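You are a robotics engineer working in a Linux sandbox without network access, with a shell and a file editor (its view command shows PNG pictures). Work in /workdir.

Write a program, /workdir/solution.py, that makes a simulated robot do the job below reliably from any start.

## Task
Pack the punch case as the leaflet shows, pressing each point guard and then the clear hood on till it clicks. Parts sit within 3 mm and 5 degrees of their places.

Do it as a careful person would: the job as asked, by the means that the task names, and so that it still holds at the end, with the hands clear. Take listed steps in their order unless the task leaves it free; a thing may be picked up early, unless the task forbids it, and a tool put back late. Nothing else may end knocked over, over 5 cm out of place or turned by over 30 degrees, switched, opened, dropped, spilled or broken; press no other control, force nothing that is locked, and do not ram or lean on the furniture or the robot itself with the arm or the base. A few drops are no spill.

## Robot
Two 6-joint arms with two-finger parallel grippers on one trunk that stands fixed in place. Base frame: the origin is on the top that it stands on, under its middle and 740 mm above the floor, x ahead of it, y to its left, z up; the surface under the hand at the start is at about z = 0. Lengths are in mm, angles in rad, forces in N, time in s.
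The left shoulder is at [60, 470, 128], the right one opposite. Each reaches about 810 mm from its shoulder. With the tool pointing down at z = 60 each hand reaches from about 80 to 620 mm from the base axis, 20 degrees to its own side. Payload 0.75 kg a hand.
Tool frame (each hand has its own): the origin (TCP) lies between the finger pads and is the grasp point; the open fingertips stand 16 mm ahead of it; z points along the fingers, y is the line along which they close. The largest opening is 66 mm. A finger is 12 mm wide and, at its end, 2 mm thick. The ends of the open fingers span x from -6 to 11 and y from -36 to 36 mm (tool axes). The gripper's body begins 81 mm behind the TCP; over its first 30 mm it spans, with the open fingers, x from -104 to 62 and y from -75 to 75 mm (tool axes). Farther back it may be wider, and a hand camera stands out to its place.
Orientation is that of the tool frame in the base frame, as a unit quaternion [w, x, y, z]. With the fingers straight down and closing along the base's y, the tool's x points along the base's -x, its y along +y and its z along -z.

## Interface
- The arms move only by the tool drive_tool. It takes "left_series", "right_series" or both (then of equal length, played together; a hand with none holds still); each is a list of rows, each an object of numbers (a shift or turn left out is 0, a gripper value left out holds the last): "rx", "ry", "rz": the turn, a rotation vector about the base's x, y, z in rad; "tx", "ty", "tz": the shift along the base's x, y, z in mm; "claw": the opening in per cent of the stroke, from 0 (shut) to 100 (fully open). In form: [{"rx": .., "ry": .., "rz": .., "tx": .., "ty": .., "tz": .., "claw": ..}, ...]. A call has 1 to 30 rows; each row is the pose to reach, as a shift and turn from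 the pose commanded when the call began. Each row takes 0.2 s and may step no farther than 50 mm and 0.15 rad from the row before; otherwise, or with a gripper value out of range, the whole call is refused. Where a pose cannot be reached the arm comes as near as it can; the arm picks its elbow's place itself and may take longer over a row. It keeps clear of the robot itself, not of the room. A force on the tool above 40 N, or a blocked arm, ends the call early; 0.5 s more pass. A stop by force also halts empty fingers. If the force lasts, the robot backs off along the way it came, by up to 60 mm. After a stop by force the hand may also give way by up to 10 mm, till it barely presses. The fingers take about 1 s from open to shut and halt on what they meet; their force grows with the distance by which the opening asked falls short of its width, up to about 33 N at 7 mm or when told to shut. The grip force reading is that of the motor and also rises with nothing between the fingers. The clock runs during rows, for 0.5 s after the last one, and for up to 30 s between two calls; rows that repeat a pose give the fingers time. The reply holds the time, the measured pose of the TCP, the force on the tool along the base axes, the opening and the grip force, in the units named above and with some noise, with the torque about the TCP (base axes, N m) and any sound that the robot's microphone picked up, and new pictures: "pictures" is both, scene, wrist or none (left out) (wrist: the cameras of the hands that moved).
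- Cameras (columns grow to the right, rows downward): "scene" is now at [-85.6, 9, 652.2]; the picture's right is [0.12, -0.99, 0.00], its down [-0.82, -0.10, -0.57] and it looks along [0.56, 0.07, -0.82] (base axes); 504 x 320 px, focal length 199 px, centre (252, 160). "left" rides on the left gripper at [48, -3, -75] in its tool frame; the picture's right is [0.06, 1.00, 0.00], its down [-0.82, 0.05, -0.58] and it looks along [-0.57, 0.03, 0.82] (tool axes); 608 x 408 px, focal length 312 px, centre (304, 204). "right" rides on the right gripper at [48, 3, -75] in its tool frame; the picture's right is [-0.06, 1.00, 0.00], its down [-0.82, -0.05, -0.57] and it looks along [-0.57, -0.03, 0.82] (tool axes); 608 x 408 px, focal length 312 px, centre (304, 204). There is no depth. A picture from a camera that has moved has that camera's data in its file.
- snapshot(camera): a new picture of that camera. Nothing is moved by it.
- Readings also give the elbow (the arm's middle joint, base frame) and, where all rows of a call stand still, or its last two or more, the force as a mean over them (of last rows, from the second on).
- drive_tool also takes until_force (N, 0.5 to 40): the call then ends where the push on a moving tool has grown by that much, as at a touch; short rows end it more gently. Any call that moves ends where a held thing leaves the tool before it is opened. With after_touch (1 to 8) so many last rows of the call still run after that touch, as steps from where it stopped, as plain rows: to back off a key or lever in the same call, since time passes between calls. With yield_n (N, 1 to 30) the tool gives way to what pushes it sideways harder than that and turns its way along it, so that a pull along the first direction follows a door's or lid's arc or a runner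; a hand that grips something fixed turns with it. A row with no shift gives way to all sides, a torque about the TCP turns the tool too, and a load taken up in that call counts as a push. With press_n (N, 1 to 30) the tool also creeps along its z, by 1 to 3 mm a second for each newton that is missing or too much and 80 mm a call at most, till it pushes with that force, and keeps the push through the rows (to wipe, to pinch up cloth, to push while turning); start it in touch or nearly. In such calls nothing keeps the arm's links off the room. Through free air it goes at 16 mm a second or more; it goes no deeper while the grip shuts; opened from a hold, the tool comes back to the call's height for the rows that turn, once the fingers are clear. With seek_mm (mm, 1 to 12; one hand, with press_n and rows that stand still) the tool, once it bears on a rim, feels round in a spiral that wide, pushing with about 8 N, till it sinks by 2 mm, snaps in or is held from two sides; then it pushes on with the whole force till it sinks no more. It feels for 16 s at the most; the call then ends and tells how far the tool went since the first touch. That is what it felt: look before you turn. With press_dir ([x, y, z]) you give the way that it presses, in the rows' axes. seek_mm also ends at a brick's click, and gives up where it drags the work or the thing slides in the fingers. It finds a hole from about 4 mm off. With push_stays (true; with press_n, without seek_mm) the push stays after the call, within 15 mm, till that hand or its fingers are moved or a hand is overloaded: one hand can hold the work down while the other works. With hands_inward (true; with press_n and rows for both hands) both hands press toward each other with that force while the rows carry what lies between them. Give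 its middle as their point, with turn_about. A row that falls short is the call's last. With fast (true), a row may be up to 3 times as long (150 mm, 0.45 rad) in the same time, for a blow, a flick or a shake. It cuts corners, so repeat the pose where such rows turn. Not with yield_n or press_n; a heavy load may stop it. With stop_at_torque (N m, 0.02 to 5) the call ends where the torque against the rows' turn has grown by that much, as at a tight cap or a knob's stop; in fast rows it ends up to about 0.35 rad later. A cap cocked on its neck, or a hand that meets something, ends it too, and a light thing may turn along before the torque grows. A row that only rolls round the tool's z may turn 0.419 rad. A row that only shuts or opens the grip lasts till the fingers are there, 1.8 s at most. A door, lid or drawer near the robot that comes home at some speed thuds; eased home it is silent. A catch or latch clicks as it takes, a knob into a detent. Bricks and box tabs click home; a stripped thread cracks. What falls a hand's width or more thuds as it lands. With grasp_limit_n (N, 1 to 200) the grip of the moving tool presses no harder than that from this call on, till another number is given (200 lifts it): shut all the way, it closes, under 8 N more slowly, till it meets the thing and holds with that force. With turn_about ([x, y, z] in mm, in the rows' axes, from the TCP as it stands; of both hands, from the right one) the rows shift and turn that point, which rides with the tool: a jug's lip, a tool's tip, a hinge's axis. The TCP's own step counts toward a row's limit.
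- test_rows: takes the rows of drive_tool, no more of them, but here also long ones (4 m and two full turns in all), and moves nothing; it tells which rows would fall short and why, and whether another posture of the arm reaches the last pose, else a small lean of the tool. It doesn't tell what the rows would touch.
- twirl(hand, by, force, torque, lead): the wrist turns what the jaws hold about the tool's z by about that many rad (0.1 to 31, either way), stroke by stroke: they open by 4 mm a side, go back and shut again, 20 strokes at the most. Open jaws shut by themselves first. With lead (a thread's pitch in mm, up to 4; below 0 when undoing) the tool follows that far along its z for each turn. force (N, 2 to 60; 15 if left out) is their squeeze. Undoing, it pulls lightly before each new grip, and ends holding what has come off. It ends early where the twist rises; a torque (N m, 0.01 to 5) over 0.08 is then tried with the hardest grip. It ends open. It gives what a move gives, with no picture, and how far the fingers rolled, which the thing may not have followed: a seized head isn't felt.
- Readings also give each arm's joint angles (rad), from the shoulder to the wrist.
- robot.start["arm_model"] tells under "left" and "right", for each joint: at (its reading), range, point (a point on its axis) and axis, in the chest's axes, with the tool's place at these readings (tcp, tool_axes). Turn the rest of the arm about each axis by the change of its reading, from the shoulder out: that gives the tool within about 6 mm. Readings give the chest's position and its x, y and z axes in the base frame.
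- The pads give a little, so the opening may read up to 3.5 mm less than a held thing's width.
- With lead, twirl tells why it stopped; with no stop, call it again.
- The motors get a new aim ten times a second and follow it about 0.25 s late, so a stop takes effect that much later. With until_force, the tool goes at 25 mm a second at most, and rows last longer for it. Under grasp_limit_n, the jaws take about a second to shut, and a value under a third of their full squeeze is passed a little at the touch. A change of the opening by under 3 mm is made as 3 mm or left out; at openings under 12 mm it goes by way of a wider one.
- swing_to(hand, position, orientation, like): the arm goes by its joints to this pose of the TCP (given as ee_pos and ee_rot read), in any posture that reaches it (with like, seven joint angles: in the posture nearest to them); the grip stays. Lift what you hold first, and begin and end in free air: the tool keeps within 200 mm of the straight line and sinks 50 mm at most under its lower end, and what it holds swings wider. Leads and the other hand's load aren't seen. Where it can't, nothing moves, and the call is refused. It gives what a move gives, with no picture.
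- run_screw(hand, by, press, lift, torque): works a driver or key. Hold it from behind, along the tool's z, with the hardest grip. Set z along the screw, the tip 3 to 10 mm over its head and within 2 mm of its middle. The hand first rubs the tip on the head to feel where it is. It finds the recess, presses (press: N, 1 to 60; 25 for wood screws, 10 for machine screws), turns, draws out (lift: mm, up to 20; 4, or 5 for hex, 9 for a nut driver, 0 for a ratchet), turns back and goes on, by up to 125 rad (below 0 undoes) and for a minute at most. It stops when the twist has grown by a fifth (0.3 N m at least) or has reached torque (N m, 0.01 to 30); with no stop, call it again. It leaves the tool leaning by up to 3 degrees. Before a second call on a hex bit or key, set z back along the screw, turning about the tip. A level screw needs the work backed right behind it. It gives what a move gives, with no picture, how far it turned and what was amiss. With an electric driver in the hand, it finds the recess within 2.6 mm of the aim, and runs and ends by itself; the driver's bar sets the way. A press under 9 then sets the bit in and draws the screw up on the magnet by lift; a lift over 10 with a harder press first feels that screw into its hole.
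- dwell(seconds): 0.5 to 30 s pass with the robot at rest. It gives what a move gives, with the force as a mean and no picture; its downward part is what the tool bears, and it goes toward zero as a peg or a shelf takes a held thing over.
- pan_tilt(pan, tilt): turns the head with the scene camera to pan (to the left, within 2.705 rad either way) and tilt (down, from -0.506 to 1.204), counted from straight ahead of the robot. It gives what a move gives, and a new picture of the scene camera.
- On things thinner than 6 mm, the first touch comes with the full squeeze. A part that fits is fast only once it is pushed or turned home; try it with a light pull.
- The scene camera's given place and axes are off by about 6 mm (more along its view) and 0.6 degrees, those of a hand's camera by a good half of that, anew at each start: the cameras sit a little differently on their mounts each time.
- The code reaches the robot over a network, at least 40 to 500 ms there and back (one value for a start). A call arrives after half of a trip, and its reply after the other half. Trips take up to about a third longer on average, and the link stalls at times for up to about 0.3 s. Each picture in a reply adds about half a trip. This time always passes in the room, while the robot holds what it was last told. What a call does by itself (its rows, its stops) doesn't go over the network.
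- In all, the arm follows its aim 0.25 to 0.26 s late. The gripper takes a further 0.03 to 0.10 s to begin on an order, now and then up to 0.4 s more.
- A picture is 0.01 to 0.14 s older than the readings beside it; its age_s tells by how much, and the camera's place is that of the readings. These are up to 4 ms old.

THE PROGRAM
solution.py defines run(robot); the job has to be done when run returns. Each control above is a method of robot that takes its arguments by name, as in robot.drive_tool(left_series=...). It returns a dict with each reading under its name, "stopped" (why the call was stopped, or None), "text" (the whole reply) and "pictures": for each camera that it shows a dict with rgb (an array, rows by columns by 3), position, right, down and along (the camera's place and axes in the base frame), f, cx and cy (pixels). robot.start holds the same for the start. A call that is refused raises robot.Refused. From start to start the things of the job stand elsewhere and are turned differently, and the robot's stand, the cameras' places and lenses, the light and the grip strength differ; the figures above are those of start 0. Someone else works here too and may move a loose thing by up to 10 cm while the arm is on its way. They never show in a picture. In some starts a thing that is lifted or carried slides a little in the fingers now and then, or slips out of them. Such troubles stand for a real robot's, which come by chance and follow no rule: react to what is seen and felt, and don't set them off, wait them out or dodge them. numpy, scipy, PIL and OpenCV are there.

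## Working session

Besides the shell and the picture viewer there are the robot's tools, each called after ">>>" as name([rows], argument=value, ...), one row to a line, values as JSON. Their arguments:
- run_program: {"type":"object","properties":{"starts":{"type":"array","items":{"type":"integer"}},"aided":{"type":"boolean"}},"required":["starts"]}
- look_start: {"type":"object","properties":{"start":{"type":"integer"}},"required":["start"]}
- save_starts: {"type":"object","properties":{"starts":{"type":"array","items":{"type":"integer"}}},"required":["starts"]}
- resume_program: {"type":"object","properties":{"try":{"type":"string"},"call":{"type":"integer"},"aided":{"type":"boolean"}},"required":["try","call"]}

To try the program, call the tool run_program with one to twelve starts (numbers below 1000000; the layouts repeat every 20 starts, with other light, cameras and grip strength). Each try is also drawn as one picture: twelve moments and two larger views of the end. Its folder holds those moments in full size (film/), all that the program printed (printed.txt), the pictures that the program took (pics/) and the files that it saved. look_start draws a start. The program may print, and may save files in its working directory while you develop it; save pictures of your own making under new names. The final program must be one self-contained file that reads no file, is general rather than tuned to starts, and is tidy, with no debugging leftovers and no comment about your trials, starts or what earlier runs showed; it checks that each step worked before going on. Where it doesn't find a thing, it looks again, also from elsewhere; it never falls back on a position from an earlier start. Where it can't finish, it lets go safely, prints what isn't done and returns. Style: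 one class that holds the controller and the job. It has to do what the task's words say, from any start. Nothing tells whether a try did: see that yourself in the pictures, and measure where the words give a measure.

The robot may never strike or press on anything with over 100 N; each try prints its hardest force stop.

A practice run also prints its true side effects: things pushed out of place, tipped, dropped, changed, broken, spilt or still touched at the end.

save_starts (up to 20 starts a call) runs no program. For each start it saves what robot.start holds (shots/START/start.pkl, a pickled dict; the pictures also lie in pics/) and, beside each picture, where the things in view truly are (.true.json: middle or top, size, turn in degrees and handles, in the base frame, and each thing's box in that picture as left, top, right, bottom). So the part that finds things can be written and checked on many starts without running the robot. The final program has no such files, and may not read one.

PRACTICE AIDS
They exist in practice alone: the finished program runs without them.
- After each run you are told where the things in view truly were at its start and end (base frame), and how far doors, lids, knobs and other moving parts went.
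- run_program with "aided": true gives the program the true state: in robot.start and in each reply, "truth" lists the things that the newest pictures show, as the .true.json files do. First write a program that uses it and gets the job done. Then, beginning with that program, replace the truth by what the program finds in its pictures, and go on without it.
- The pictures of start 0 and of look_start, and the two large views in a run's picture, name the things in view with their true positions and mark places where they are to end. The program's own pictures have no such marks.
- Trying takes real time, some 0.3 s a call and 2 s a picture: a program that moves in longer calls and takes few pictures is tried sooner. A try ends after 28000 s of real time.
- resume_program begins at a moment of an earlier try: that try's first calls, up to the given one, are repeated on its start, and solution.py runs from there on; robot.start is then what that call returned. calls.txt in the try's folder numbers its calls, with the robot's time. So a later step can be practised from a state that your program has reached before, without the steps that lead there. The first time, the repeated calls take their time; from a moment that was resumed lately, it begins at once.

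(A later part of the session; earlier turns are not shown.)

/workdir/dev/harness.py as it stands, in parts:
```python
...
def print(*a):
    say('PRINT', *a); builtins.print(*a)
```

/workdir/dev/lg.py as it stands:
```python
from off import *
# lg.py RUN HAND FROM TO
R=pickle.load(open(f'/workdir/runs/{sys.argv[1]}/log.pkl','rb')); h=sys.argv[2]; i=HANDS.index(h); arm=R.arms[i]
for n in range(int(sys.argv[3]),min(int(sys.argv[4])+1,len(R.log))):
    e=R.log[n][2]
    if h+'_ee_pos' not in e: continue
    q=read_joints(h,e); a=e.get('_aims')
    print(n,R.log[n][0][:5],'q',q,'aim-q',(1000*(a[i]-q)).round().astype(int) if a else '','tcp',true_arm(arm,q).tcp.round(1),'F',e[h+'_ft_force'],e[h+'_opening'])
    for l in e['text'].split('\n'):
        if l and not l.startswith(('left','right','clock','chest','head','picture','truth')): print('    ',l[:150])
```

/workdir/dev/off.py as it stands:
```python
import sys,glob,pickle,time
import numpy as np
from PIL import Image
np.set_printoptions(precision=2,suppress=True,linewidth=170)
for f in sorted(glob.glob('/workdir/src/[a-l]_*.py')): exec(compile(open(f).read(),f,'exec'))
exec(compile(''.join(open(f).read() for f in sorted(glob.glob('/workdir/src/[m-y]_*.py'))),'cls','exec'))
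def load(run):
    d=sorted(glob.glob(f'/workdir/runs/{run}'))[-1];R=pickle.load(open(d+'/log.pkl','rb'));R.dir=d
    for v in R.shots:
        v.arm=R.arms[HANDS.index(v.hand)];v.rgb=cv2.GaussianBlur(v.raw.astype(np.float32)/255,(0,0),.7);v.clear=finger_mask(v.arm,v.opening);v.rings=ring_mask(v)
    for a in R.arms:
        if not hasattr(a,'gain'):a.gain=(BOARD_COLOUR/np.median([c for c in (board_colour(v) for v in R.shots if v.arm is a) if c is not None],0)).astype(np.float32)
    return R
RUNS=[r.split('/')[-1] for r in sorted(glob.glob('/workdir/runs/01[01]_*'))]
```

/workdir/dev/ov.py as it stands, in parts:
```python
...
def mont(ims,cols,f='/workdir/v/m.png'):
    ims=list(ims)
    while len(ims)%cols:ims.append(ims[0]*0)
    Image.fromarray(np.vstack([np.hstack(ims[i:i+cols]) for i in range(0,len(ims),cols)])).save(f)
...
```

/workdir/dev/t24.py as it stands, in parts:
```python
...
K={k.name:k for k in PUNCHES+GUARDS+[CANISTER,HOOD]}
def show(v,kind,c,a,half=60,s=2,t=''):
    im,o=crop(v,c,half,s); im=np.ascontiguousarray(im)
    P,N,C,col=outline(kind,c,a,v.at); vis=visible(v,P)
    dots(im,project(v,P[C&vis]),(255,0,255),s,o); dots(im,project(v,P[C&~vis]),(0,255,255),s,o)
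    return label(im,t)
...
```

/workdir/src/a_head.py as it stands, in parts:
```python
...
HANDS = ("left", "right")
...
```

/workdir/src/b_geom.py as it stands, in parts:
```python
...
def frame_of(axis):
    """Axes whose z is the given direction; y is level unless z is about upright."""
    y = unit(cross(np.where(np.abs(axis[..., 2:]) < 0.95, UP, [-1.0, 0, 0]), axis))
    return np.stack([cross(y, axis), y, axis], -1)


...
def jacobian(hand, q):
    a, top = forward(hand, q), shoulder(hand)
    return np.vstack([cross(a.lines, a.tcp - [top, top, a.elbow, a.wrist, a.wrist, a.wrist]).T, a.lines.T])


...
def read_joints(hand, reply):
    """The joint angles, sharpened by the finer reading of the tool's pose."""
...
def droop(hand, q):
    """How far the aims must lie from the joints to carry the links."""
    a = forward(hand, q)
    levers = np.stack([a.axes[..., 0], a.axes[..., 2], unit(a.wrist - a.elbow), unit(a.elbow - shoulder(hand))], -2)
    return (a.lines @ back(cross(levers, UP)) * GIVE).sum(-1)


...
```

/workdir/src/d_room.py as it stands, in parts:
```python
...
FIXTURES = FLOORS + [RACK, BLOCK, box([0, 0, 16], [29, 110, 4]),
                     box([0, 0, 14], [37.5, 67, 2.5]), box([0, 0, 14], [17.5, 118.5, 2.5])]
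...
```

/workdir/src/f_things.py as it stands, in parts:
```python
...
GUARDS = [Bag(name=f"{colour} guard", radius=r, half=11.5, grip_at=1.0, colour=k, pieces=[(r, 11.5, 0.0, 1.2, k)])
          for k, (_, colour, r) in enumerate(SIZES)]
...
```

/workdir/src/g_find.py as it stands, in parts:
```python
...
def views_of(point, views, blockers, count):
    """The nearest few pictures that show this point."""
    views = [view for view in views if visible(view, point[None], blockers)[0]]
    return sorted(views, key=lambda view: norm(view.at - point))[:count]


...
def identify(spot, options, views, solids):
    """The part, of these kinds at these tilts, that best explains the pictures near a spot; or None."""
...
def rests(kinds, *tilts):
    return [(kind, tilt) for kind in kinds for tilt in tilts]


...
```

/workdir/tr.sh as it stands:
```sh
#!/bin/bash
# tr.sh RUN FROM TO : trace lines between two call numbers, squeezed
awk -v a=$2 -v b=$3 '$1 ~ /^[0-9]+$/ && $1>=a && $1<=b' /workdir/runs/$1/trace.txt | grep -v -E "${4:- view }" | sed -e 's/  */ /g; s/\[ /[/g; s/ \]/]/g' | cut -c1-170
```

```bash
cd /workdir/dev; cat > t51.py <<'E'
from off import *
for run in ('018_start14','018_start9'):
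  R=pickle.load(open(f'/workdir/runs/{run}/log.pkl','rb'))
  X=[[],[]];Y=[[],[]]
  for n in range(40,len(R.log)):
    e=R.log[n][2]; p=R.log[n-1][2]
    if '_aims' not in e or '_aims' not in p or e['stopped'] or p['stopped'] or (run[-1]=='4' and n>871): continue
    for i,h in enumerate(HANDS):
      def one(e):
        q=read_joints(h,e); return e['_aims'][i]-q-droop(h,q), -(jacobian(h,q).T@np.r_[e[h+'_ft_force'],np.array(e[h+'_moment'])*1000])/1000,q
      a,b=one(e),one(p)
      if np.abs(a[2]-b[2]).max()<.08 and np.abs(e['_aims'][i]-p['_aims'][i]).max()>1e-4:
        X[i].append(a[0]-b[0]);Y[i].append(a[1]-b[1])
        if np.abs(a[0]-b[0]).max()>.045: print(n,h,(1000*(a[0]-b[0])).round(),a[1]-b[1])
  for i in (0,1):
    x,y=np.array(X[i]),np.array(Y[i]); s=np.abs(x).max(1)<.045
    print(run,i,len(x),'K small',(x[s]*y[s]).sum(0)/(x[s]**2).sum(0),'corr',[round(np.corrcoef(x[s,j],y[s,j])[0,1],2) for j in range(6)])
E
python3 t51.py; ../tr.sh 018_start9 505 520 " view |stock|PRINT"
```

```text
871 left [120.   1. -16.  74.  -2.  21.] [17.35 -0.86 -5.25  6.77 -1.77  0.57]
871 right [ 51.  -3. -22.  44. -21.  16.] [ 7.53  0.55 -5.11  3.32 -2.47  0.33]
018_start14 0 153 K small [ 59.54 190.03 266.61  11.53 173.1    2.01] corr [np.float64(0.13), np.float64(0.66), np.float64(0.43), np.float64(0.14), np.float64(0.43), np.float64(0.19)]
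018_start14 1 159 K small [ 83.16 184.59 238.49  25.54 166.17   1.72] corr [np.float64(0.17), np.float64(0.63), np.float64(0.36), np.float64(0.3), np.float64(0.45), np.float64(0.13)]
018_start9 0 155 K small [ 50.35 176.42 443.68  28.68 166.91  -1.17] corr [np.float64(0.16), np.float64(0.65), np.float64(0.59), np.float64(0.35), np.float64(0.39), np.float64(-0.11)]
018_start9 1 153 K small [-77.33 181.52 453.56  31.98  52.09   1.5 ] corr [np.float64(-0.15), np.float64(0.59), np.float64(0.65), np.float64(0.37), np.float64(0.12), np.float64(0.12)]
505 IN 9 False [0. 0. 0.] tilt 0.0 sup 0.00/0
505 IN 10 False [0. 0. 0.] tilt 0.0 sup 0.00/0
505 IN 11 False [0. 0. 0.] tilt 0.0 sup 0.00/0
505 IN 12 False [0.76 -0.38 2.2] tilt 0.6 sup 0.35/22
505 === slot 9
506 facing True [0.02 0.] [3.26 0.]
506 inspected yellow guard [37.77 -33.29 25.33] [0.21 -0.98 0.] 0.86
506 MOVE yellow guard None
506 MOVE yellow guard right w12 lean 180 wd 23 ('via', array([-80. , -260. , 20.5]), array([-0.71, 0.71, 0.]))
509 hood [89.17 77.76 36.61] [1. -0.03 0.] yaw -1.9 sup 0.60
509 closed True
509 ROLL w9 [-85. -30. 12.] [-90. 32. 31.]
513 settle 0.62 [0.33 -0.44 -0.93]
516 settle 0.82 [-0.73 -1. 0.65]
517 both (0, 0) [89.12 77.54 36.43 -0.03 0.] [93.07 186.21 40.73] [85.09 -30.71 38.52] gap 217.1 [-0.7, 3.4, -3.4] [-0.6, -3.5, -2.1]
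518 STOPPED stopped in row 9 (left hand): the force on the tool passed its limit at 44 N (the readings are from after the stop); the commanded pose is now the measured on
518 SETBACK <run_path>.Stuck: stopped in row 9 (left hand): the force on the tool passed its limit at 44 N (the readings are from after the stop); the commanded pose is n
519 grip 35.2 -> 35.3 0.1
```

```bash
cd /workdir; ./tr.sh 018_start1 236 272 " view |stock|IN " | cut -c1-200; cd dev; python3 lg.py 018_start1 right 255 270 | cut -c1-200;
```

```text
236 tip [0.08 87.31 94.55] [1.0, -3.7, 11.5] lag [-0. 18. 12. 0. 1. -1.]
237 TEXT heard: snap
237 tip [-0.15 87.87 93.6] [3.4, -9.8, 16.8] lag [-0. 26. 15. 0. 2. -1.]
238 tip [-0.46 88.36 94.07] [-2.3, 5.6, -6.1] lag [-0. -5. -5. -0. 2. -0.]
242 === slot 7
244 facing True [1.3 0.] [3.05 0.]
244 inspected red guard [-96.67 -352.15 7.36] [-0.98 0.19 -0.] 0.87
244 MOVE red guard right w10 lean 180 wd 23 ('via', array([-180., -260., 7.]), array([-1., 0., 0.]))
247 settle 0.16 [0.18 -0.16 -0.01]
249 settle 1.07 [-0.64 -0.49 -0.75]
250 grip 0 -> 22.2 33.2
251 grip 0 -> 22.2 33.3
252 hold n1 [2.14 1.95 1.8] d [0. 0. 0.2] turn [-0. 0. 0.] sup 0.75/16 open 22.2
257 hold n2 [3.26 3.19 3.13] d [0.1 -0.1 -0.3] turn [0. 0. -0.] sup 0.76/37 open 22.2
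259 settle 0.53 [-0.86 -0.6 -0.18]
260 lower 6.7 foot [-167.53 -261.65 7.17] tilt 90.4 F [0.3, -1.0, 0.7]
262 grip 34.0 -> 34.2 0.1
264 PRINT setback: the red guard is not where it was
264 SETBACK <run_path>.Lost: the red guard is not where it was ['fill', 'next_part', 'inspect']
265 grip 76.8 -> 65.8 0.1
266 grip 77.0 -> 66.0 0.0
269 PRINT setback: the arm falls short
270 grip 76.8 -> 65.8 0.1
271 grip 77.0 -> 66.0 0.0
272 PRINT setback: the arm falls short
255 drive q [ 1.77 -0.23  2.45  0.    0.95  0.2 ] aim-q  tcp [-179.9 -255.3   54.1] F [-1.0, -1.3, -1.9] 22.2
256 drive q [ 1.77 -0.23  2.45  0.    0.95  0.2 ] aim-q [  2 -10  -5  -4   0   1] tcp [-180.  -254.9   54.2] F [-0.8, -0.2, -1.0] 22.2
257 drive q [ 1.77 -0.23  2.45  0.    0.95  0.2 ] aim-q [  2 -10  -5  -4   0   1] tcp [-180.  -254.9   54.3] F [0.1, -0.6, -0.8] 22.2
258 drive q [ 1.78 -0.16  2.48 -0.    0.84  0.2 ] aim-q [ -2 -12  -1  -1  -6   1] tcp [-181.  -253.5   28.9] F [-0.9, 3.7, 1.5] 22.2
259 drive q [ 1.77 -0.15  2.5  -0.01  0.82  0.2 ] aim-q [  3 -12  -3  -2  -3   9] tcp [-179.3 -255.    24.5] F [0.6, 3.0, 0.6] 22.2
260 drive q [ 1.77 -0.12  2.49 -0.01  0.82  0.2 ] aim-q [ 1 -6 -3 -4 -2  6] tcp [-179.2 -257.    19.3] F [0.3, -1.0, 0.7] 22.2
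261 drive q [ 1.77 -0.12  2.49 -0.01  0.82  0.2 ] aim-q [ -1 -12  -3   1  -3   3] tcp [-179.2 -256.7   19.5] F [1.6, -1.4, -4.0] 22.2
262 drive q [ 1.77 -0.13  2.49 -0.    0.82  0.2 ] aim-q [  0 -11  -3  -3  -3   6] tcp [-179.7 -256.9   19.6] F [-2.7, 4.4, -3.0] 34.2
263 drive q [ 1.77 -0.21  2.45 -0.01  0.94  0.21] aim-q [ 2 -7 -9  0  3 -3] tcp [-178.9 -257.6   49.1] F [1.2, -2.1, -2.6] 34.2
264 drive q [ 2.36 -0.19  2.52 -0.55  1.07  2.22] aim-q [ 1 -9 -7 -2  2 -2] tcp [-206.5 -280.7   52.3] F [-1.1, 1.9, -0.2] 66.0
265 drive q [ 2.36 -0.19  2.52 -0.55  1.07  2.22] aim-q [ 1 -9 -6 -2  2 -2] tcp [-206.6 -280.6   52.4] F [-1.6, 0.5, -1.2] 66.0
266 drive q [ 2.36 -0.19  2.52 -0.55  1.07  2.21] aim-q [ 1 -9 -6 -2  2 -2] tcp [-206.6 -280.5   52.5] F [-0.5, -0.7, -1.2] 66.0
267 drive q [ 0.5  -0.83  2.   -0.    1.9   0.  ] aim-q  tcp [ -34.2 -425.2  293.9] F [0.8, 3.4, -9.6] 66.0
268 drive q [ 0.5  -0.83  2.   -0.    1.9   0.  ] aim-q [-1  4 -5  2  0 -3] tcp [ -34.2 -425.5  294.3] F [-3.5, 0.8, -1.0] 66.0
269 drive q [ 0.5  -0.83  2.   -0.    1.9   0.  ] aim-q [ 0  3 -5  2 -1 -4] tcp [ -34.1 -425.5  294.2] F [-2.7, 0.8, -0.7] 66.0
270 drive q [ 0.5  -0.83  2.   -0.    1.9   0.  ] aim-q [ 0  3 -6  3 -1 -4] tcp [ -34.1 -425.6  294.1] F [-1.9, 1.0, 0.2] 66.0
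```

```bash
cd /workdir/dev; python3 lg.py 018_start1 left 252 272 | cut -c1-260; cat t24.py | head -40
```

```text
252 drive q [ 0.85 -0.32  2.54  1.13  0.56 -1.63] aim-q [  1  -8  -5   9  -1 -10] tcp [  3.1 167.9 107.4] F [0.5, -1.3, -1.3] 65.8
253 drive q [ 0.85 -0.32  2.54  1.13  0.55 -1.63] aim-q [  1  -8  -6   9  -1 -10] tcp [  3.  168.  107.5] F [1.2, -1.0, -1.1] 65.8
254 drive q [ 2.54 -0.56  1.54  0.23  1.52 -0.62] aim-q  tcp [-364.4  351.3  420.7] F [5.5, 4.9, -11.5] 65.8
255 drive q [ 2.18  0.47  1.13 -0.61  1.21  1.08] aim-q  tcp [-353.8  -55.7  199.3] F [10.7, 17.1, -4.0] 65.8
256 drive q [ 2.07  0.85  1.   -0.85  1.13  1.55] aim-q [ -1 -25  -4  -8   2   0] tcp [-297.6 -130.6   55.1] F [-6.6, -11.0, 0.1] 65.8
257 drive q [ 2.07  0.85  1.01 -0.85  1.13  1.55] aim-q [ -1 -25  -6  -8   2   0] tcp [-297.4 -130.3   54.7] F [-5.9, -11.5, 0.4] 65.8
258 drive q [ 2.07  0.85  1.01 -0.85  1.13  1.55] aim-q [  0 -25  -6  -7   1   0] tcp [-297.  -130.3   54.4] F [-0.8, -2.2, -0.1] 65.8
259 drive q [ 2.07  0.85  1.01 -0.85  1.13  1.55] aim-q [ -1 -25  -6  -6   1  -1] tcp [-297.  -130.2   54.5] F [-0.6, -1.4, 0.2] 65.8
260 drive q [ 2.07  0.85  1.01 -0.85  1.13  1.55] aim-q [ -1 -25  -7  -6   2   0] tcp [-297.  -130.2   54.5] F [-0.7, -1.8, -0.4] 65.8
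261 drive q [ 2.07  0.85  1.01 -0.85  1.13  1.55] aim-q [ -1 -24  -8  -6   2   0] tcp [-297.  -130.2   54.5] F [0.1, -2.0, -0.1] 65.8
262 drive q [ 2.07  0.85  1.01 -0.85  1.13  1.55] aim-q [ -1 -24  -8  -6   2   0] tcp [-297.  -130.1   54.5] F [-1.3, -1.6, 0.1] 65.8
263 drive q [ 2.07  0.85  1.01 -0.85  1.13  1.55] aim-q [ -1 -24  -8  -6   1   0] tcp [-297.  -130.1   54.6] F [-0.2, -1.0, -0.4] 65.8
264 drive q [ 2.07  0.85  1.01 -0.85  1.13  1.55] aim-q [ -1 -24  -8  -6   1   0] tcp [-297.  -130.1   54.8] F [-0.9, -0.8, 0.1] 65.8
265 drive q [ 2.07  0.85  1.01 -0.85  1.13  1.55] aim-q [ -1 -24  -7  -6   1   0] tcp [-297.  -130.1   54.9] F [-0.3, -1.1, -0.7] 65.8
266 drive q [ 2.07  0.85  1.01 -0.85  1.13  1.55] aim-q [ -1 -24  -7  -6   1   0] tcp [-297.  -130.1   54.9] F [-0.5, -0.3, -0.2] 65.8
267 drive q [ 2.07  0.85  1.01 -0.85  1.13  1.55] aim-q  tcp [-297.  -129.9   55.3] F [-0.6, -0.7, -0.3] 65.8
268 drive q [ 2.07  0.85  1.01 -0.85  1.13  1.55] aim-q [ -1 -23  -8  -5   1   0] tcp [-297.  -130.    55.3] F [-0.2, -0.7, -1.0] 65.8
269 drive q [ 2.17  0.47  1.11 -0.57  1.12  1.52] aim-q [0 0 0 0 0 0] tcp [-367.4  -68.9  209.1] F [-12.9, -20.1, 2.4] 65.8
270 drive q [ 2.17  0.47  1.11 -0.57  1.12  1.52] aim-q [ 0  1 -1 -1 -1  1] tcp [-367.5  -68.5  209.2] F [-11.9, -19.1, 3.2] 65.8
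271 drive q [ 2.17  0.47  1.12 -0.57  1.12  1.52] aim-q [-1  1 -1 -1 -1  1] tcp [-367.7  -68.2  209.2] F [-11.0, -16.5, 1.7] 65.8
272 drive q [ 2.17  0.47  1.12 -0.57  1.12  1.52] aim-q [0 0 0 0 0 0] tcp [-367.5  -67.9  209.3] F [-10.6, -15.9, 1.2] 65.8
from ov import *
K={k.name:k for k in PUNCHES+GUARDS+[CANISTER,HOOD]}
def show(v,kind,c,a,half=60,s=2,t=''):
    im,o=crop(v,c,half,s); im=np.ascontiguousarray(im)
    P,N,C,col=outline(kind,c,a,v.at); vis=visible(v,P)
    dots(im,project(v,P[C&vis]),(255,0,255),s,o); dots(im,project(v,P[C&~vis]),(0,255,255),s,o)
    return label(im,t)
if __name__=='__main__':
  ims=[]
  for a in sys.argv[1:]:
    run,sel=a.split(':'); R=load(run); M=[m for m in R.marks if m[0]=='hold']
    for i in eval('['+sel+']'):
        _,ks,name,c,ax=M[i]
        for k in ks: ims.append(show(R.shots[k],K[name],c,ax,t=(run[9:],i,R.shots[k].n)))
  mont(ims,5)
```

```bash
cd /workdir/dev; cat ov.py; cat > t52.py <<'E'
from t24 import *
R=load('018_start1'); V=[s for s in R.shots if s.n in (263,264)]
c=np.array([-179.,-259,7]); ax=frame_of(np.array([-1,0,0.]))
print([(v.n,v.located,v.agreement) for v in V])
v=V[-1]
for nv in (0,3):
    W=[v]+views_of(c,R.shots[:16],FIXTURES,3)[:nv]
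    s=identify(c,rests([GUARDS[0]],0,55,90),W,FIXTURES); print(len(W),s and (s.centre,s.axes[:,2],s.support))
mont([show(w,GUARDS[0],c,ax,half=110,s=2) for w in W],4)
E
python3 t52.py
```

```text
from off import *
def draw(im,v,P,col=(255,0,255),closed=False,s=1,o=(0,0)):
    P=np.asarray(P,float)
    if closed:P=np.vstack([P,P[:1]])
    for a,b in zip(P[:-1],P[1:]):
        Q=a+(b-a)*np.linspace(0,1,3)[:,None]
        if (depth(v,Q)<10).any():continue
        px=(project(v,Q)-o+.5)*s-.5
        if np.abs(px).max()<1e4:cv2.polylines(im,[np.rint(px*16).astype(np.int32)],False,col,1,cv2.LINE_AA,4)
def dots(im,px,col=(255,0,255),s=1,o=(0,0),r=1):
    for p in (np.asarray(px).reshape(-1,2)-o+.5)*s-.5:
        if np.abs(p).max()<1e4:cv2.circle(im,tuple(np.rint(p*16).astype(int).tolist()),int(r*16),col,-1,cv2.LINE_AA,4)
def circ(c,r,n=24):return np.array(c)+r*heading(np.arange(n+1)*2*np.pi/n)
def mont(ims,cols,f='/workdir/v/m.png'):
    ims=list(ims)
    while len(ims)%cols:ims.append(ims[0]*0)
    Image.fromarray(np.vstack([np.hstack(ims[i:i+cols]) for i in range(0,len(ims),cols)])).save(f)
def crop(v,p,half=40,s=3):
    c=np.rint(project(v,p)).astype(int);o=c-half
    im=np.pad(v.raw,((half*3,half*3),(half*3,half*3),(0,0)))
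    o=np.clip(o,-3*half,np.array([608,408])+half)
    im=im[o[1]+3*half:o[1]+5*half,o[0]+3*half:o[0]+5*half]
    return cv2.resize(im,None,fx=s,fy=s,interpolation=cv2.INTER_CUBIC),o
def label(im,t):
    im=np.ascontiguousarray(im);cv2.putText(im,str(t),(3,13),0,.45,(0,0,0),3);cv2.putText(im,str(t),(3,13),0,.45,(255,255,255),1);return im
[(264, False, (78, 168))]
1 (array([-177.63, -268.54,    6.52]), array([-1.,  0.,  0.]), np.float64(0.7371334002588875))
4 None
```

```bash
cd /workdir; for a in "0 240" "5 475" "5 579" "9 358" "9 466" "9 631" "14 222" "14 475"; do set -- $a; echo "## $a"; ./tr.sh 018_start$1 $(($2-24)) $2 " view |stock|IN |settle|grip|tip|PRINT|TEXT" | tail -9 | cut -c1-150; done
```

```text
## 0 240
217 lower 11.2 foot [-0.92 87.3 79.84] tilt 1.9 F [-0.1, 0.9, -3.0]
219 sunk [-0.41 -0.11 1.04] tilt 0.3 [1.0, 5.8, -4.2]
230 touch [-0.14 86.83 95.01] 1 [-0.54 87.35 94.92]
239 === slot 7
240 SETBACK <run_path>.Lost: the red guard is not where it was ['fill', 'next_part', 'inspect']
## 5 475
459 touch [-0.11 -29.07 94.97] 1 [-0.03 -28.48 96.47]
466 === slot 11
468 facing False [0.17 0.] [7.03 0.]
470 facing False [0.15 0.] [6.98 0.]
471 facing False [0.16 0.] [6.99 0.]
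472 facing False [0.13 0.11] [6.99 3.58]
475 facing False [0.1 0.09] [10.5 3.58]
475 SETBACK <run_path>.Stuck: cannot tell how the green guard lies ['fill', 'next_part', 'inspect']
## 5 579
564 touch [0.29 -57.73 95.17] 1 [1.29 -56.6 95.25]
573 === slot 12
575 facing False [0. 0.17] [0. 4.17]
577 facing False [0. 0.17] [0. 4.08]
578 facing False [0. 0.16] [0. 3.69]
579 SETBACK <run_path>.Lost: the canister is not where it was ['fill', 'next_part', 'inspect']
## 9 358
336 === slot 8
337 facing True [0.96 0.] [3.73 0.]
337 inspected yellow guard [-54.51 -28.94 20.3] [-0.11 0.99 -0.] 0.86
337 MOVE yellow guard right w15 lean 180 wd 23 ('via', array([100. , -220. , 20.5]), array([-0., -1., 0.]))
348 hold n1 [2.07 1.88 1.73] d [0.1 0. 0.1] turn [-0. -0. 0.] sup 0.56/16 open 22.0
351 hold n1 [2.15 1.96 1.81] d [0.2 0. 0.2] turn [0. 0. -0.] sup 0.79/16 open 22.0
354 lower 6.4 foot [97.48 -210.11 20.12] tilt 89.4 F [-1.1, -3.0, -2.9]
358 SETBACK <run_path>.Lost: the yellow guard is not where it was ['fill', 'next_part', 'inspect']
## 9 466
453 hold n1 [1.21 0.97 1.29] d [3.7 -0. 0.7] turn [0. 31.9 0.] sup 0.67/18 open 15.5
456 hold n1 [1.05 0.85 1.18] d [1.7 0. -10.4] turn [-0. 10. 0.] sup 0.00/0 open 15.4
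459 hold n2 [2.31 2.32 1.88] d [0.5 -0. 0.3] turn [0. 0.2 0.] sup 0.34/26 open 15.4
## 9 631
609 === slot 9
611 facing True [0.14 0.] [3.7 0.]
611 inspected yellow guard [45.2 -34.36 23.19] [0.62 -0.72 -0.31] 0.81
611 MOVE yellow guard right w10 lean 180 wd 23 ('via', array([100. , -220. , 20.5]), array([-0., -1., 0.]))
621 hold n1 [2.17 1.97 1.82] d [-0.2 0. 0.] turn [-0. 0. 0.] sup 0.65/15 open 22.3
624 hold n2 [2.58 2.5 2.45] d [-0. -0. 0.2] turn [0. 0. -0.] sup 0.71/27 open 22.1
627 lower 7.3 foot [98.88 -209.16 19.09] tilt 89.6 F [0.6, 0.9, 0.8]
631 SETBACK <run_path>.Lost: the yellow guard is not where it was ['fill', 'next_part', 'inspect']
## 14 222
208 hold n1 [2.01 1.84 1.67] d [-0.3 0. -0.] turn [0. 0.1 -0.] sup 0.76/40 open 19.0
215 hold n2 [3.3 3.23 3.18] d [0.1 -0. -0.2] turn [-0. -0. 0.] sup 0.80/80 open 19.0
218 lower 5.6 foot [-199.96 -157.56 -0.3] tilt 0.7 F [-3.4, 5.3, 0.3]
222 SETBACK <run_path>.Lost: the large punch is not where it was ['fill', 'next_part', 'inspect']
## 14 475
452 facing True [0.17 0.11] [3.53 2.16]
452 inspected yellow guard [141.28 -204.2 20.34] [0.29 0.96 -0.] 0.87
452 MOVE yellow guard right w16 lean -90 wd 17 ('via', array([110. , -250. , 20.5]), array([0.71, -0.71, 0.]))
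462 hold n1 [1.83 1.64 1.46] d [-0.3 -0. -0.1] turn [-0. 0.1 0.] sup 0.69/12 open 15.5
467 hold n2 [3.2 3.13 3.13] d [-0.1 -0.1 -0.6] turn [0. 1. -0.] sup 0.77/26 open 15.5
470 lower 5.6 foot [101.62 -241.64 20.37] tilt 90.3 F [-0.4, 0.4, -1.5]
475 SETBACK <run_path>.Lost: the yellow guard is not where it was ['fill', 'next_part', 'inspect']
```

```bash
cd /workdir; ls runs/018_start5/pics | wc -l; ls runs/018_start5/pics | sed -n '400,404p'; ./tr.sh 018_start5 466 520 "stock|IN |settle|grip|tip|PRINT|TEXT" | grep -v "view.*True" | head -24 | cut -c1-150; ./tr.sh 018_start0 425 461 " view |stock|IN |grip|tip|PRINT|TEXT" | cut -c1-140; grep -h facing runs/018_start*/trace.txt | sed -e 's/  */ /g' | awk '{printf "%s ", $0; if (NR%3==0) print ""}'
```

```text
634
740_left.png
741_left.json
741_left.png
742_left.json
742_left.png
466 === slot 11
468 view 121 right False (93, 278) off 0.00 deg [0. 0. 0.]
468 facing False [0.17 0.] [7.03 0.]
470 facing False [0.15 0.] [6.98 0.]
471 view 123 right False (18, 22) off 0.00 deg [0. 0. 0.]
471 facing False [0.16 0.] [6.99 0.]
472 facing False [0.13 0.11] [6.99 3.58]
475 view 125 right False (164, 321) off 0.00 deg [0. 0. 0.]
475 facing False [0.1 0.09] [10.5 3.58]
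475 SETBACK <run_path>.Stuck: cannot tell how the green guard lies ['fill', 'next_part', 'inspect']
499 view 140 right False (0, 0) off 0.00 deg [0. 0. 0.]
501 === slot 11
503 view 142 right False (144, 384) off 0.00 deg [0. 0. 0.]
503 facing True [0.14 0.] [10.79 0.]
503 inspected green guard [46.87 -307.33 9.86] [-0.1 -0.99 0.] 0.85
503 MOVE green guard right w28 lean -49 wd 20 direct
505 view 143 right False (0, 0) off 0.00 deg [0. 0. 0.]
514 view 144 right False (0, 0) off 0.00 deg [0. 0. 0.]
514 hold n1 [2.01 1.86 1.7] d [-0.4 -0. 0.2] turn [-0. 1.3 0.] sup 0.63/16 open 18.5
516 view 145 right False (142, 265) off 0.00 deg [0. 0. 0.]
516 hold n1 [1.06 0.86 0.71] d [-0.6 -0. -0.4] turn [-0. -0.3 0.] sup 0.63/14 open 18.5
519 view 147 right False (142, 288) off 0.00 deg [0. 0. 0.]
519 hold n2 [2.06 1.97 1.92] d [-0.3 -0.1 -0.9] turn [0. -0. -0.] sup 0.69/33 open 18.5
427 hold n2 [1.98 1.9 1.86] d [0. 0.1 -0.3] turn [0. 0.2 -0.] sup 0.58/29 open 18.2
434 settle 0.98 [-0.14 -0.01 -0.73]
435 lower 11.7 foot [0.73 -26.13 89.45] tilt 0.9 F [-6.2, -14.9, -2.0]
436 lower -9.0 foot [0.8 -24.78 98.04] tilt 0.3 F [3.0, 6.0, 0.8]
439 hold n2 [1.93 1.81 1.76] d [0.2 0. -0.4] turn [0.1 0.2 -0.] sup 0.59/28 open 18.5
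441 settle 0.68 [0.2 0.13 -0.57]
442 lower 11.5 foot [-0.8 -29.92 89.11] tilt 0.2 F [-0.7, 1.1, 2.4]
443 lower -9.0 foot [-1.47 -30.3 95.01] tilt 0.2 F [-2.1, -4.1, -6.3]
446 hold n2 [1.99 1.88 1.82] d [-0. 0. -0.3] turn [0.1 -0.1 -0.] sup 0.59/28 open 18.5
449 settle 1.02 [-0.29 0.21 0.23]
450 lower 10.7 foot [2.07 -25.45 90.16] tilt 0.5 F [-0.6, -2.5, 3.3]
451 lower -9.0 foot [2.14 -24.09 100.17] tilt 0.7 F [4.7, 10.7, 2.9]
454 hold n2 [1.91 1.8 1.77] d [-0.1 -0. -0.4] turn [0.1 0.6 -0.] sup 0.55/26 open 18.5
459 settle 0.19 [-0.06 0.02 -0.18]
460 lower 11.2 foot [-1.24 -30. 89.39] tilt 0.1 F [-2.2, -2.7, 0.8]
461 lower -9.0 foot [-1.17 -29.37 99.64] tilt 1.1 F [-4.5, -6.8, -4.9]
461 SETBACK <run_path>.Stuck: the green guard does not go in ['fill', 'insert']
198 facing True [0.08 0. ] [2.17 0. ] 267 facing True [ 0. -0.04] [0. 3.25] 303 facing True [1.13 0. ] [4.66 0. ] 
345 facing True [0.03 0. ] [5.77 0. ] 388 facing True [ 0. -0.05] [ 0. 10.93] 503 facing True [ 0. -0.07] [ 0. 10.22] 
199 facing False [0.53 0. ] [2.35 0. ] 201 facing False [0.45 0.5 ] [2.34 1.92] 203 facing True [0.7 0.48] [3.74 1.91] 
244 facing True [1.3 0. ] [3.05 0. ] 283 facing True [0. 0.05] [0. 4.11] 332 facing True [0.06 0. ] [3.19 0. ] 
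410 facing True [0.91 0. ] [5.37 0. ] 450 facing False [0.18 0. ] [3.54 0. ] 452 facing True [0.17 0.11] [3.53 2.16] 
504 facing True [1.04 0. ] [5.28 0. ] 543 facing True [ 0. -0.07] [0. 8.79] 582 facing True [ 0. -0.01] [ 0. 11.71] 
632 facing True [0. 0.02] [ 0. 12.81] 244 facing True [0.84 0. ] [3.44 0. ] 284 facing True [0. 0.84] [0. 3.97] 
338 facing True [1.24 0. ] [3.41 0. ] 387 facing True [1.08 0. ] [3.79 0. ] 436 facing True [ 0. -0.04] [0. 4.7] 
508 facing False [0. 0.26] [0. 0.31] 509 facing False [0. 0.23] [0. 0.7] 510 facing False [0. 0.24] [0. 1.09] 
511 facing False [0. 0.] [0. 0.] 512 facing False [0. 0.24] [0. 1.09] 538 facing False [0. 0.33] [0. 0.32] 
539 facing False [0. 0.32] [0. 0.61] 540 facing False [0. 0.32] [0. 0.61] 541 facing False [0. 0.32] [0. 0.61] 
542 facing False [0. 0.] [0. 0.] 569 facing False [0. 0.2] [0. 0.31] 570 facing False [0. 0.22] [0. 0.63] 
571 facing False [0. 0.22] [0. 0.63] 572 facing False [0. 0.] [0. 0.] 573 facing False [0. 0.23] [0. 0.63] 
234 facing True [ 0. -0.09] [0. 2.98] 275 facing True [0. 0.01] [0. 2.98] 324 facing False [0.24 0. ] [2.89 0. ] 
326 facing True [0.21 0.63] [2.89 1.95] 372 facing True [1.25 0. ] [2.53 0. ] 429 facing True [ 0. -0.07] [0. 9.96] 
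468 facing False [0.17 0. ] [7.03 0. ] 470 facing False [0.15 0. ] [6.98 0. ] 471 facing False [0.16 0. ] [6.99 0. ] 
472 facing False [0.13 0.11] [6.99 3.58] 475 facing False [0.1 0.09] [10.5 3.58] 503 facing True [0.14 0. ] [10.79 0. ] 
575 facing False [0. 0.17] [0. 4.17] 577 facing False [0. 0.17] [0. 4.08] 578 facing False [0. 0.16] [0. 3.69] 
609 facing False [0. 0.21] [0. 6.35] 611 facing True [0. 0.08] [0. 5.88] 240 facing True [ 0. -0.08] [0. 3.01] 
290 facing True [0. 0.1] [0. 1.92] 337 facing True [0.96 0. ] [3.73 0. ] 391 facing True [0.08 0. ] [6. 0.] 
441 facing True [0. 0.1] [0. 3.56] 506 facing True [0.02 0. ] [3.26 0. ] 555 facing False [0.16 0. ] [2.36 0. ] 
557 facing False [0.16 0.26] [2.34 1.7 ] 558 facing False [0.17 0.19] [4.05 1.62] 559 facing True [0.11 0.15] [8.1 1.58] 
611 facing True [0.14 0. ] [3.7 0. ] 661 facing True [0. 0.61] [0. 4.84] 713 facing True [ 0. -0.02] [ 0. 13.29] 
762 facing True [ 0. -0.07] [ 0. 10.16] 799 facing True [ 0. -0.01] [ 0. 13.91] 
```

```bash
cd /workdir; ./tr.sh 018_start0 386 433 "stock|IN |tip|PRINT|TEXT" | cut -c1-140; ./tr.sh 018_start0 503 532 " view |stock|IN |tip|PRINT|TEXT" | cut -c1-140; ls runs/018_start0/pics | grep png | tr '\n' ' ' | cut -c1-3000 | grep -oE "4[23][0-9]_[a-z]*" | tr '\n' ' '
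```

```text
386 view 119 left True (111, 172) off 0.02 deg [0.04 -0.13 0.01]
387 view 120 right True (156, 282) off 0.05 deg [0.04 -0.13 -0.11]
387 === slot 10
388 view 121 right True (96, 130) off 0.01 deg [0. -0.04 -0.03]
388 facing True [0. -0.05] [0. 10.93]
388 inspected green guard [34.19 -272.93 23.28] [-0. 0. 1.] 0.88
388 MOVE green guard right w34 lean -12 wd 20 direct
389 view 122 right True (34, 45) off 0.03 deg [0.04 -0. 0.05]
390 settle 0.96 [1.4 0.34 1.91]
394 settle 0.66 [0.53 -0.04 -0.28]
395 grip 0 -> 18.2 32.9
396 grip 0 -> 18.2 33.1
397 view 123 right False (14, 19) off 0.00 deg [0. 0. 0.]
397 hold n1 [1.69 1.5 1.4] d [-0.1 -0. 0.2] turn [0. -0.7 -0.] sup 0.69/11 open 18.2
399 view 124 right True (110, 158) off 0.01 deg [0.05 -0.08 -0.]
399 hold n1 [1.7 1.51 1.44] d [0. -0. 0.2] turn [0. -0.5 -0.] sup 0.63/11 open 18.2
402 view 125 left False (96, 250) off 0.00 deg [0. 0. 0.]
403 view 126 right True (98, 143) off 0.01 deg [0.07 -0.09 0.]
403 hold n2 [1.69 1.65 1.59] d [-0.2 -0.1 0.4] turn [0. 0.2 -0.] sup 0.47/29 open 18.2
411 settle 1.81 [0.59 -0.24 -2.07]
412 lower 13.0 foot [-0.14 -27.48 87.64] tilt 0.5 F [-1.1, 0.2, 1.9]
413 lower -9.0 foot [0.37 -26.3 93.71] tilt 0.5 F [5.5, 11.2, 1.3]
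415 view 127 left False (155, 285) off 0.00 deg [0. 0. 0.]
416 view 128 right True (96, 140) off 0.01 deg [0.04 -0.11 -0.01]
416 hold n2 [1.67 1.66 1.64] d [0.3 0. -0.4] turn [0.1 -0.3 -0.] sup 0.51/29 open 18.2
422 settle 1.18 [-0.3 -0.28 -0.77]
423 lower 11.7 foot [0.35 -27.52 87.8] tilt 0.6 F [-1.9, -5.4, 1.1]
424 lower -9.0 foot [0.44 -27.1 94.26] tilt 0.5 F [3.7, 3.9, -0.5]
426 view 129 left False (120, 260) off 0.00 deg [0. 0. 0.]
427 view 130 right True (101, 141) off 0.03 deg [0.1 0. 0.06]
427 hold n2 [1.98 1.9 1.86] d [0. 0.1 -0.3] turn [0. 0.2 -0.] sup 0.58/29 open 18.2
503 facing True [0. -0.07] [0. 10.22]
503 inspected green guard [38. -189.34 23.08] [0. 0. 1.] 0.83
503 MOVE green guard right w38 lean -12 wd 20 direct
505 settle 0.64 [0.25 0.44 1.92]
507 settle 0.47 [0.17 -0.33 0.17]
508 grip 0 -> 18.5 32.8
509 grip 0 -> 18.5 33.1
510 hold n1 [1.71 1.53 1.49] d [-0.1 -0.1 0.2] turn [0. -0.7 -0.] sup 0.66/10 open 18.5
511 hold n1 [1.37 1.17 1.15] d [0. 0. 0.] turn [0. 0. 0.] sup 0.00/0 open 18.5
515 hold n2 [1.92 1.88 1.83] d [0.1 0. -0.1] turn [-0. 0.2 0.] sup 0.52/24 open 18.5
520 settle 0.97 [-0.13 -0.19 1.16]
521 lower 9.8 foot [-0.11 -28.5 85.34] tilt 0.7 F [-0.7, -2.1, -0.7]
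523 sunk [-1.27 -1.45 2.72] tilt 0.3 [-2.5, -4.9, -2.8]
525 grip 31.0 -> 31.5 0.1
430_left 431_left 
```

```bash
cd /workdir; for s in 0 1 5 9 14; do echo "## $s"; grep -E " IN [0-9]+ True" runs/018_start$s/trace.txt | sed -e 's/  */ /g; s/\[ /[/g; s/ \]/]/g' | awk '{k=$3; if (!(k in seen)) {seen[k]=1; printf "%s %s%s%s t%s %s | ", k,$5,","$6,","$7,$9,$11}} END {print ""}'; grep -E " lower [0-9]" runs/018_start$s/trace.txt | sed -e 's/  */ /g; s/\[ /[/g; s/ \]/]/g' | awk '$3>9 {printf "%s:%s,%s,%s ", $1,$5,$6,$7} END {print ""}'; done
```

```text
## 0
0 [-0.14,-0.2,-0.65] t0.1 0.76/54 | 1 [0.15,0.33,-0.75] t0.2 0.84/55 | 2 [-0.04,-0.28,-0.7] t0.1 0.85/57 | 3 [0.33,-0.42,-0.54] t0.1 0.85/56 | 4 [0.31,-0.21,-0.71] t0.2 0.81/56 | 5 [-0.19,-0.03,-0.57] t0.1 0.80/55 | 6 [-0.15,-0.19,1.01] t0.1 0.82/62 | 7 [-0.04,0.18,1.03] t0.1 0.81/64 | 8 [-0.11,0.08,0.89] t0.2 0.83/64 | 9 [0.15,-0.36,1.04] t0.1 0.76/64 | 10 [0.92,-0.16,0.8] t0.5 0.67/64 | 
48:[-0.29,87.47,35.59] 80:[-0.75,59.01,36.82] 106:[-0.5,29.53,34.87] 135:[-0.42,0.81,36.19] 162:[0.05,-28.56,35.69] 188:[-0.27,-57.,35.58] 217:[-0.92,87.3,79.84] 284:[0.27,59.45,82.54] 322:[0.11,28.24,80.25] 367:[-0.07,-1.5,81.74] 412:[-0.14,-27.48,87.64] 423:[0.35,-27.52,87.8] 435:[0.73,-26.13,89.45] 442:[-0.8,-29.92,89.11] 450:[2.07,-25.45,90.16] 460:[-1.24,-30.,89.39] 521:[-0.11,-28.5,85.34] 
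## 1
0 [0.22,-0.,-0.82] t0.4 0.72/56 | 1 [0.05,0.36,-0.51] t0.3 0.78/54 | 2 [0.28,0.22,-1.17] t0.3 0.76/54 | 3 [0.27,-0.3,-0.87] t0.3 0.84/53 | 4 [-0.01,0.34,-0.33] t0.2 0.78/55 | 5 [-0.33,0.71,-0.18] t0.7 0.70/56 | 6 [0.06,0.21,1.08] t0.2 0.85/58 | 
51:[-0.49,88.08,35.16] 77:[-0.27,58.81,36.77] 106:[0.03,29.72,35.78] 130:[-0.34,0.58,34.03] 161:[-0.16,-28.52,36.24] 189:[-0.3,-57.09,35.41] 220:[0.21,88.18,82.42] 
## 5
0 [0.18,-0.25,-0.69] t0.3 0.85/51 | 1 [0.11,-0.21,-0.65] t0.1 0.87/52 | 2 [-0.34,0.78,-0.46] t0.3 0.85/57 | 3 [0.13,-0.13,-0.79] t0.2 0.86/54 | 4 [-0.16,0.23,-0.94] t0.2 0.74/54 | 5 [-0.23,0.07,-0.46] t0.2 0.85/56 | 6 [0.09,0.35,0.86] t0.3 0.86/54 | 7 [0.02,-0.59,0.96] t0.1 0.84/64 | 8 [0.32,0.46,0.73] t0.4 0.77/64 | 9 [0.37,0.15,0.76] t0.1 0.82/64 | 10 [-0.12,-0.11,0.97] t0.2 0.73/64 | 11 [0.3,0.26,1.17] t0.1 0.77/64 | 12 [-0.27,-0.18,0.05] t0.6 0.65/32 | 
56:[-0.47,87.49,37.64] 89:[0.09,59.3,39.87] 96:[-0.28,59.21,35.65] 123:[-0.68,30.27,33.66] 155:[-0.15,0.47,32.82] 183:[-0.73,-28.09,35.25] 216:[-1.,-56.09,40.85] 225:[-0.03,-57.51,35.09] 255:[0.87,88.07,81.96] 299:[0.26,60.12,83.05] 347:[-0.07,28.5,79.29] 394:[-0.62,-0.06,86.39] 404:[0.59,-0.57,83.14] 447:[-0.35,-29.05,84.39] 521:[-0.13,-58.21,86.8] 534:[0.59,-57.47,87.72] 540:[0.47,-56.73,88.5] 549:[-0.42,-59.85,81.27] 637:[-1.07,-87.49,34.68] 
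## 9
0 [-0.17,-0.1,-0.84] t0.2 0.78/55 | 1 [0.21,-0.05,-0.73] t0.1 0.76/54 | 2 [0.35,0.05,-0.76] t0.3 0.85/54 | 3 [-0.09,0.02,-0.68] t0.1 0.76/52 | 4 [-0.25,-0.17,-1.03] t0.2 0.75/52 | 5 [0.02,-0.08,-0.09] t0.1 0.81/56 | 6 [0.01,-0.12,0.94] t0.1 0.80/57 | 7 [0.05,-0.02,1.34] t0.2 0.78/64 | 8 [-0.16,-0.05,1.09] t0.4 0.65/58 | 9 [0.03,0.84,0.68] t0.1 0.77/64 | 10 [-0.24,0.18,0.8] t0.3 0.76/64 | 11 [0.35,0.55,0.75] t0.1 0.67/64 | 12 [-0.17,-0.64,-0.1] t0.3 0.79/26 | 
57:[0.28,87.49,33.85] 84:[-0.27,58.68,37.38] 113:[-0.09,29.43,38.8] 124:[-0.23,29.68,35.86] 156:[0.07,0.39,35.76] 181:[-0.14,-28.51,35.3] 217:[0.18,-57.68,39.24] 230:[0.06,-57.6,36.02] 268:[0.11,87.33,84.31] 312:[0.18,58.19,78.93] 410:[0.59,30.81,88.3] 417:[1.19,28.81,81.93] 686:[-0.84,-2.35,83.38] 736:[-0.13,-29.18,83.98] 778:[0.89,-58.39,82.62] 816:[-0.4,-88.08,35.2] 
## 14
0 [-0.01,-0.25,-0.95] t0.5 0.83/52 | 1 [-0.32,0.22,-0.46] t0.1 0.83/55 | 2 [-0.1,-0.13,-0.5] t0.1 0.79/53 | 3 [0.17,0.12,-0.49] t0.4 0.74/56 | 4 [0.56,-0.55,-0.71] t0.2 0.87/57 | 5 [0.38,0.07,-0.42] t0.3 0.77/55 | 6 [-0.1,-0.54,1.14] t0.2 0.87/64 | 7 [0.77,-0.06,0.9] t0.3 0.65/56 | 8 [0.09,-0.54,1.05] t0.1 0.72/64 | 9 [-0.25,-0.34,0.69] t0.3 0.77/64 | 10 [-0.14,-0.58,1.14] t0.1 0.80/64 | 11 [0.18,-0.24,1.17] t0.1 0.67/55 | 12 [0.3,-0.1,-0.29] t0.1 0.79/28 | 
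61:[-1.18,87.75,35.87] 93:[-0.37,58.49,34.57] 125:[-0.08,29.29,34.28] 153:[-0.32,0.25,34.77] 307:[-0.49,87.34,82.71] 358:[-0.07,58.94,88.5] 367:[-0.12,58.94,88.39] 375:[-0.03,60.39,89.96] 384:[-1.27,56.55,82.42] 426:[0.22,28.29,82.08] 521:[-0.12,0.02,83.66] 560:[0.2,-29.85,82.8] 602:[0.77,-57.1,89.21] 609:[0.85,-57.06,82.18] 652:[-0.14,-87.33,36.96] 
```

```bash
cd /workdir; ./tr.sh 018_start14 332 388 "stock|IN |tip|PRINT|TEXT|grip|settle" | grep -v "view.*True" | cut -c1-140; cd dev; cat > t53.py <<'E'
from t24 import *
R=load('018_start14'); M=[m for m in R.marks if m[0]=='hold']; ims=[]
for _,ks,name,c,ax in M:
    if len(ks)==2 and R.shots[ks[0]].n in range(345,381):
        for k in ks: ims.append(show(R.shots[k],K[name],c,ax,half=40,s=4,t=R.shots[k].n))
mont(ims,4)
E
python3 t53.py
```

```text
332 facing True [0.06 0.] [3.19 0.]
332 inspected red guard [-136.78 -263.12 7.26] [-1. -0.01 0.] 0.85
332 MOVE red guard right w25 lean -49 wd 14 direct
334 view 97 right False (0, 0) off 0.00 deg [0. 0. 0.]
345 view 98 right False (0, 0) off 0.00 deg [0. 0. 0.]
345 hold n1 [1.82 1.68 1.52] d [0.2 -0.2 0.2] turn [0. 0.2 -0.] sup 0.59/14 open 12.8
347 hold n1 [1.51 1.32 1.17] d [-0.1 -0.1 -0.1] turn [0. -0.1 -0.] sup 0.76/14 open 12.8
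351 hold n2 [2.49 2.38 2.33] d [-0.2 0. -0.4] turn [0. 0.7 -0.] sup 0.67/37 open 12.8
358 lower 11.1 foot [-0.07 58.94 88.5] tilt 0.9 F [-4.0, -5.5, 1.5]
359 lower -9.0 foot [-0.31 59.26 91.63] tilt 0.4 F [9.5, 12.9, -0.1]
362 hold n2 [2.11 2.05 1.99] d [0.1 -0.1 0.2] turn [-0. -0. 0.] sup 0.69/34 open 12.8
367 lower 12.3 foot [-0.12 58.94 88.39] tilt 0.7 F [-2.6, -3.1, 2.2]
368 lower -9.0 foot [0.73 59.54 92.33] tilt 0.3 F [3.9, 5.7, -3.4]
371 hold n2 [2.06 1.98 1.93] d [0.2 -0.1 -0.2] turn [0. 0.1 -0.] sup 0.67/33 open 12.7
375 lower 11.6 foot [-0.03 60.39 89.96] tilt 0.5 F [0.9, 2.1, 1.6]
376 lower -9.0 foot [0.32 60.87 96.44] tilt 0.3 F [-2.4, -2.0, -3.9]
379 hold n2 [2.16 2.08 2.03] d [-0. -0.1 -0.1] turn [0.1 0.1 -0.1] sup 0.63/34 open 12.7
384 lower 12.5 foot [-1.27 56.55 82.42] tilt 0.8 F [-5.1, -8.8, -2.5]
386 sunk [-1.07 1.32 4.29] tilt 0.1 [-1.6, -2.2, 0.6]
```

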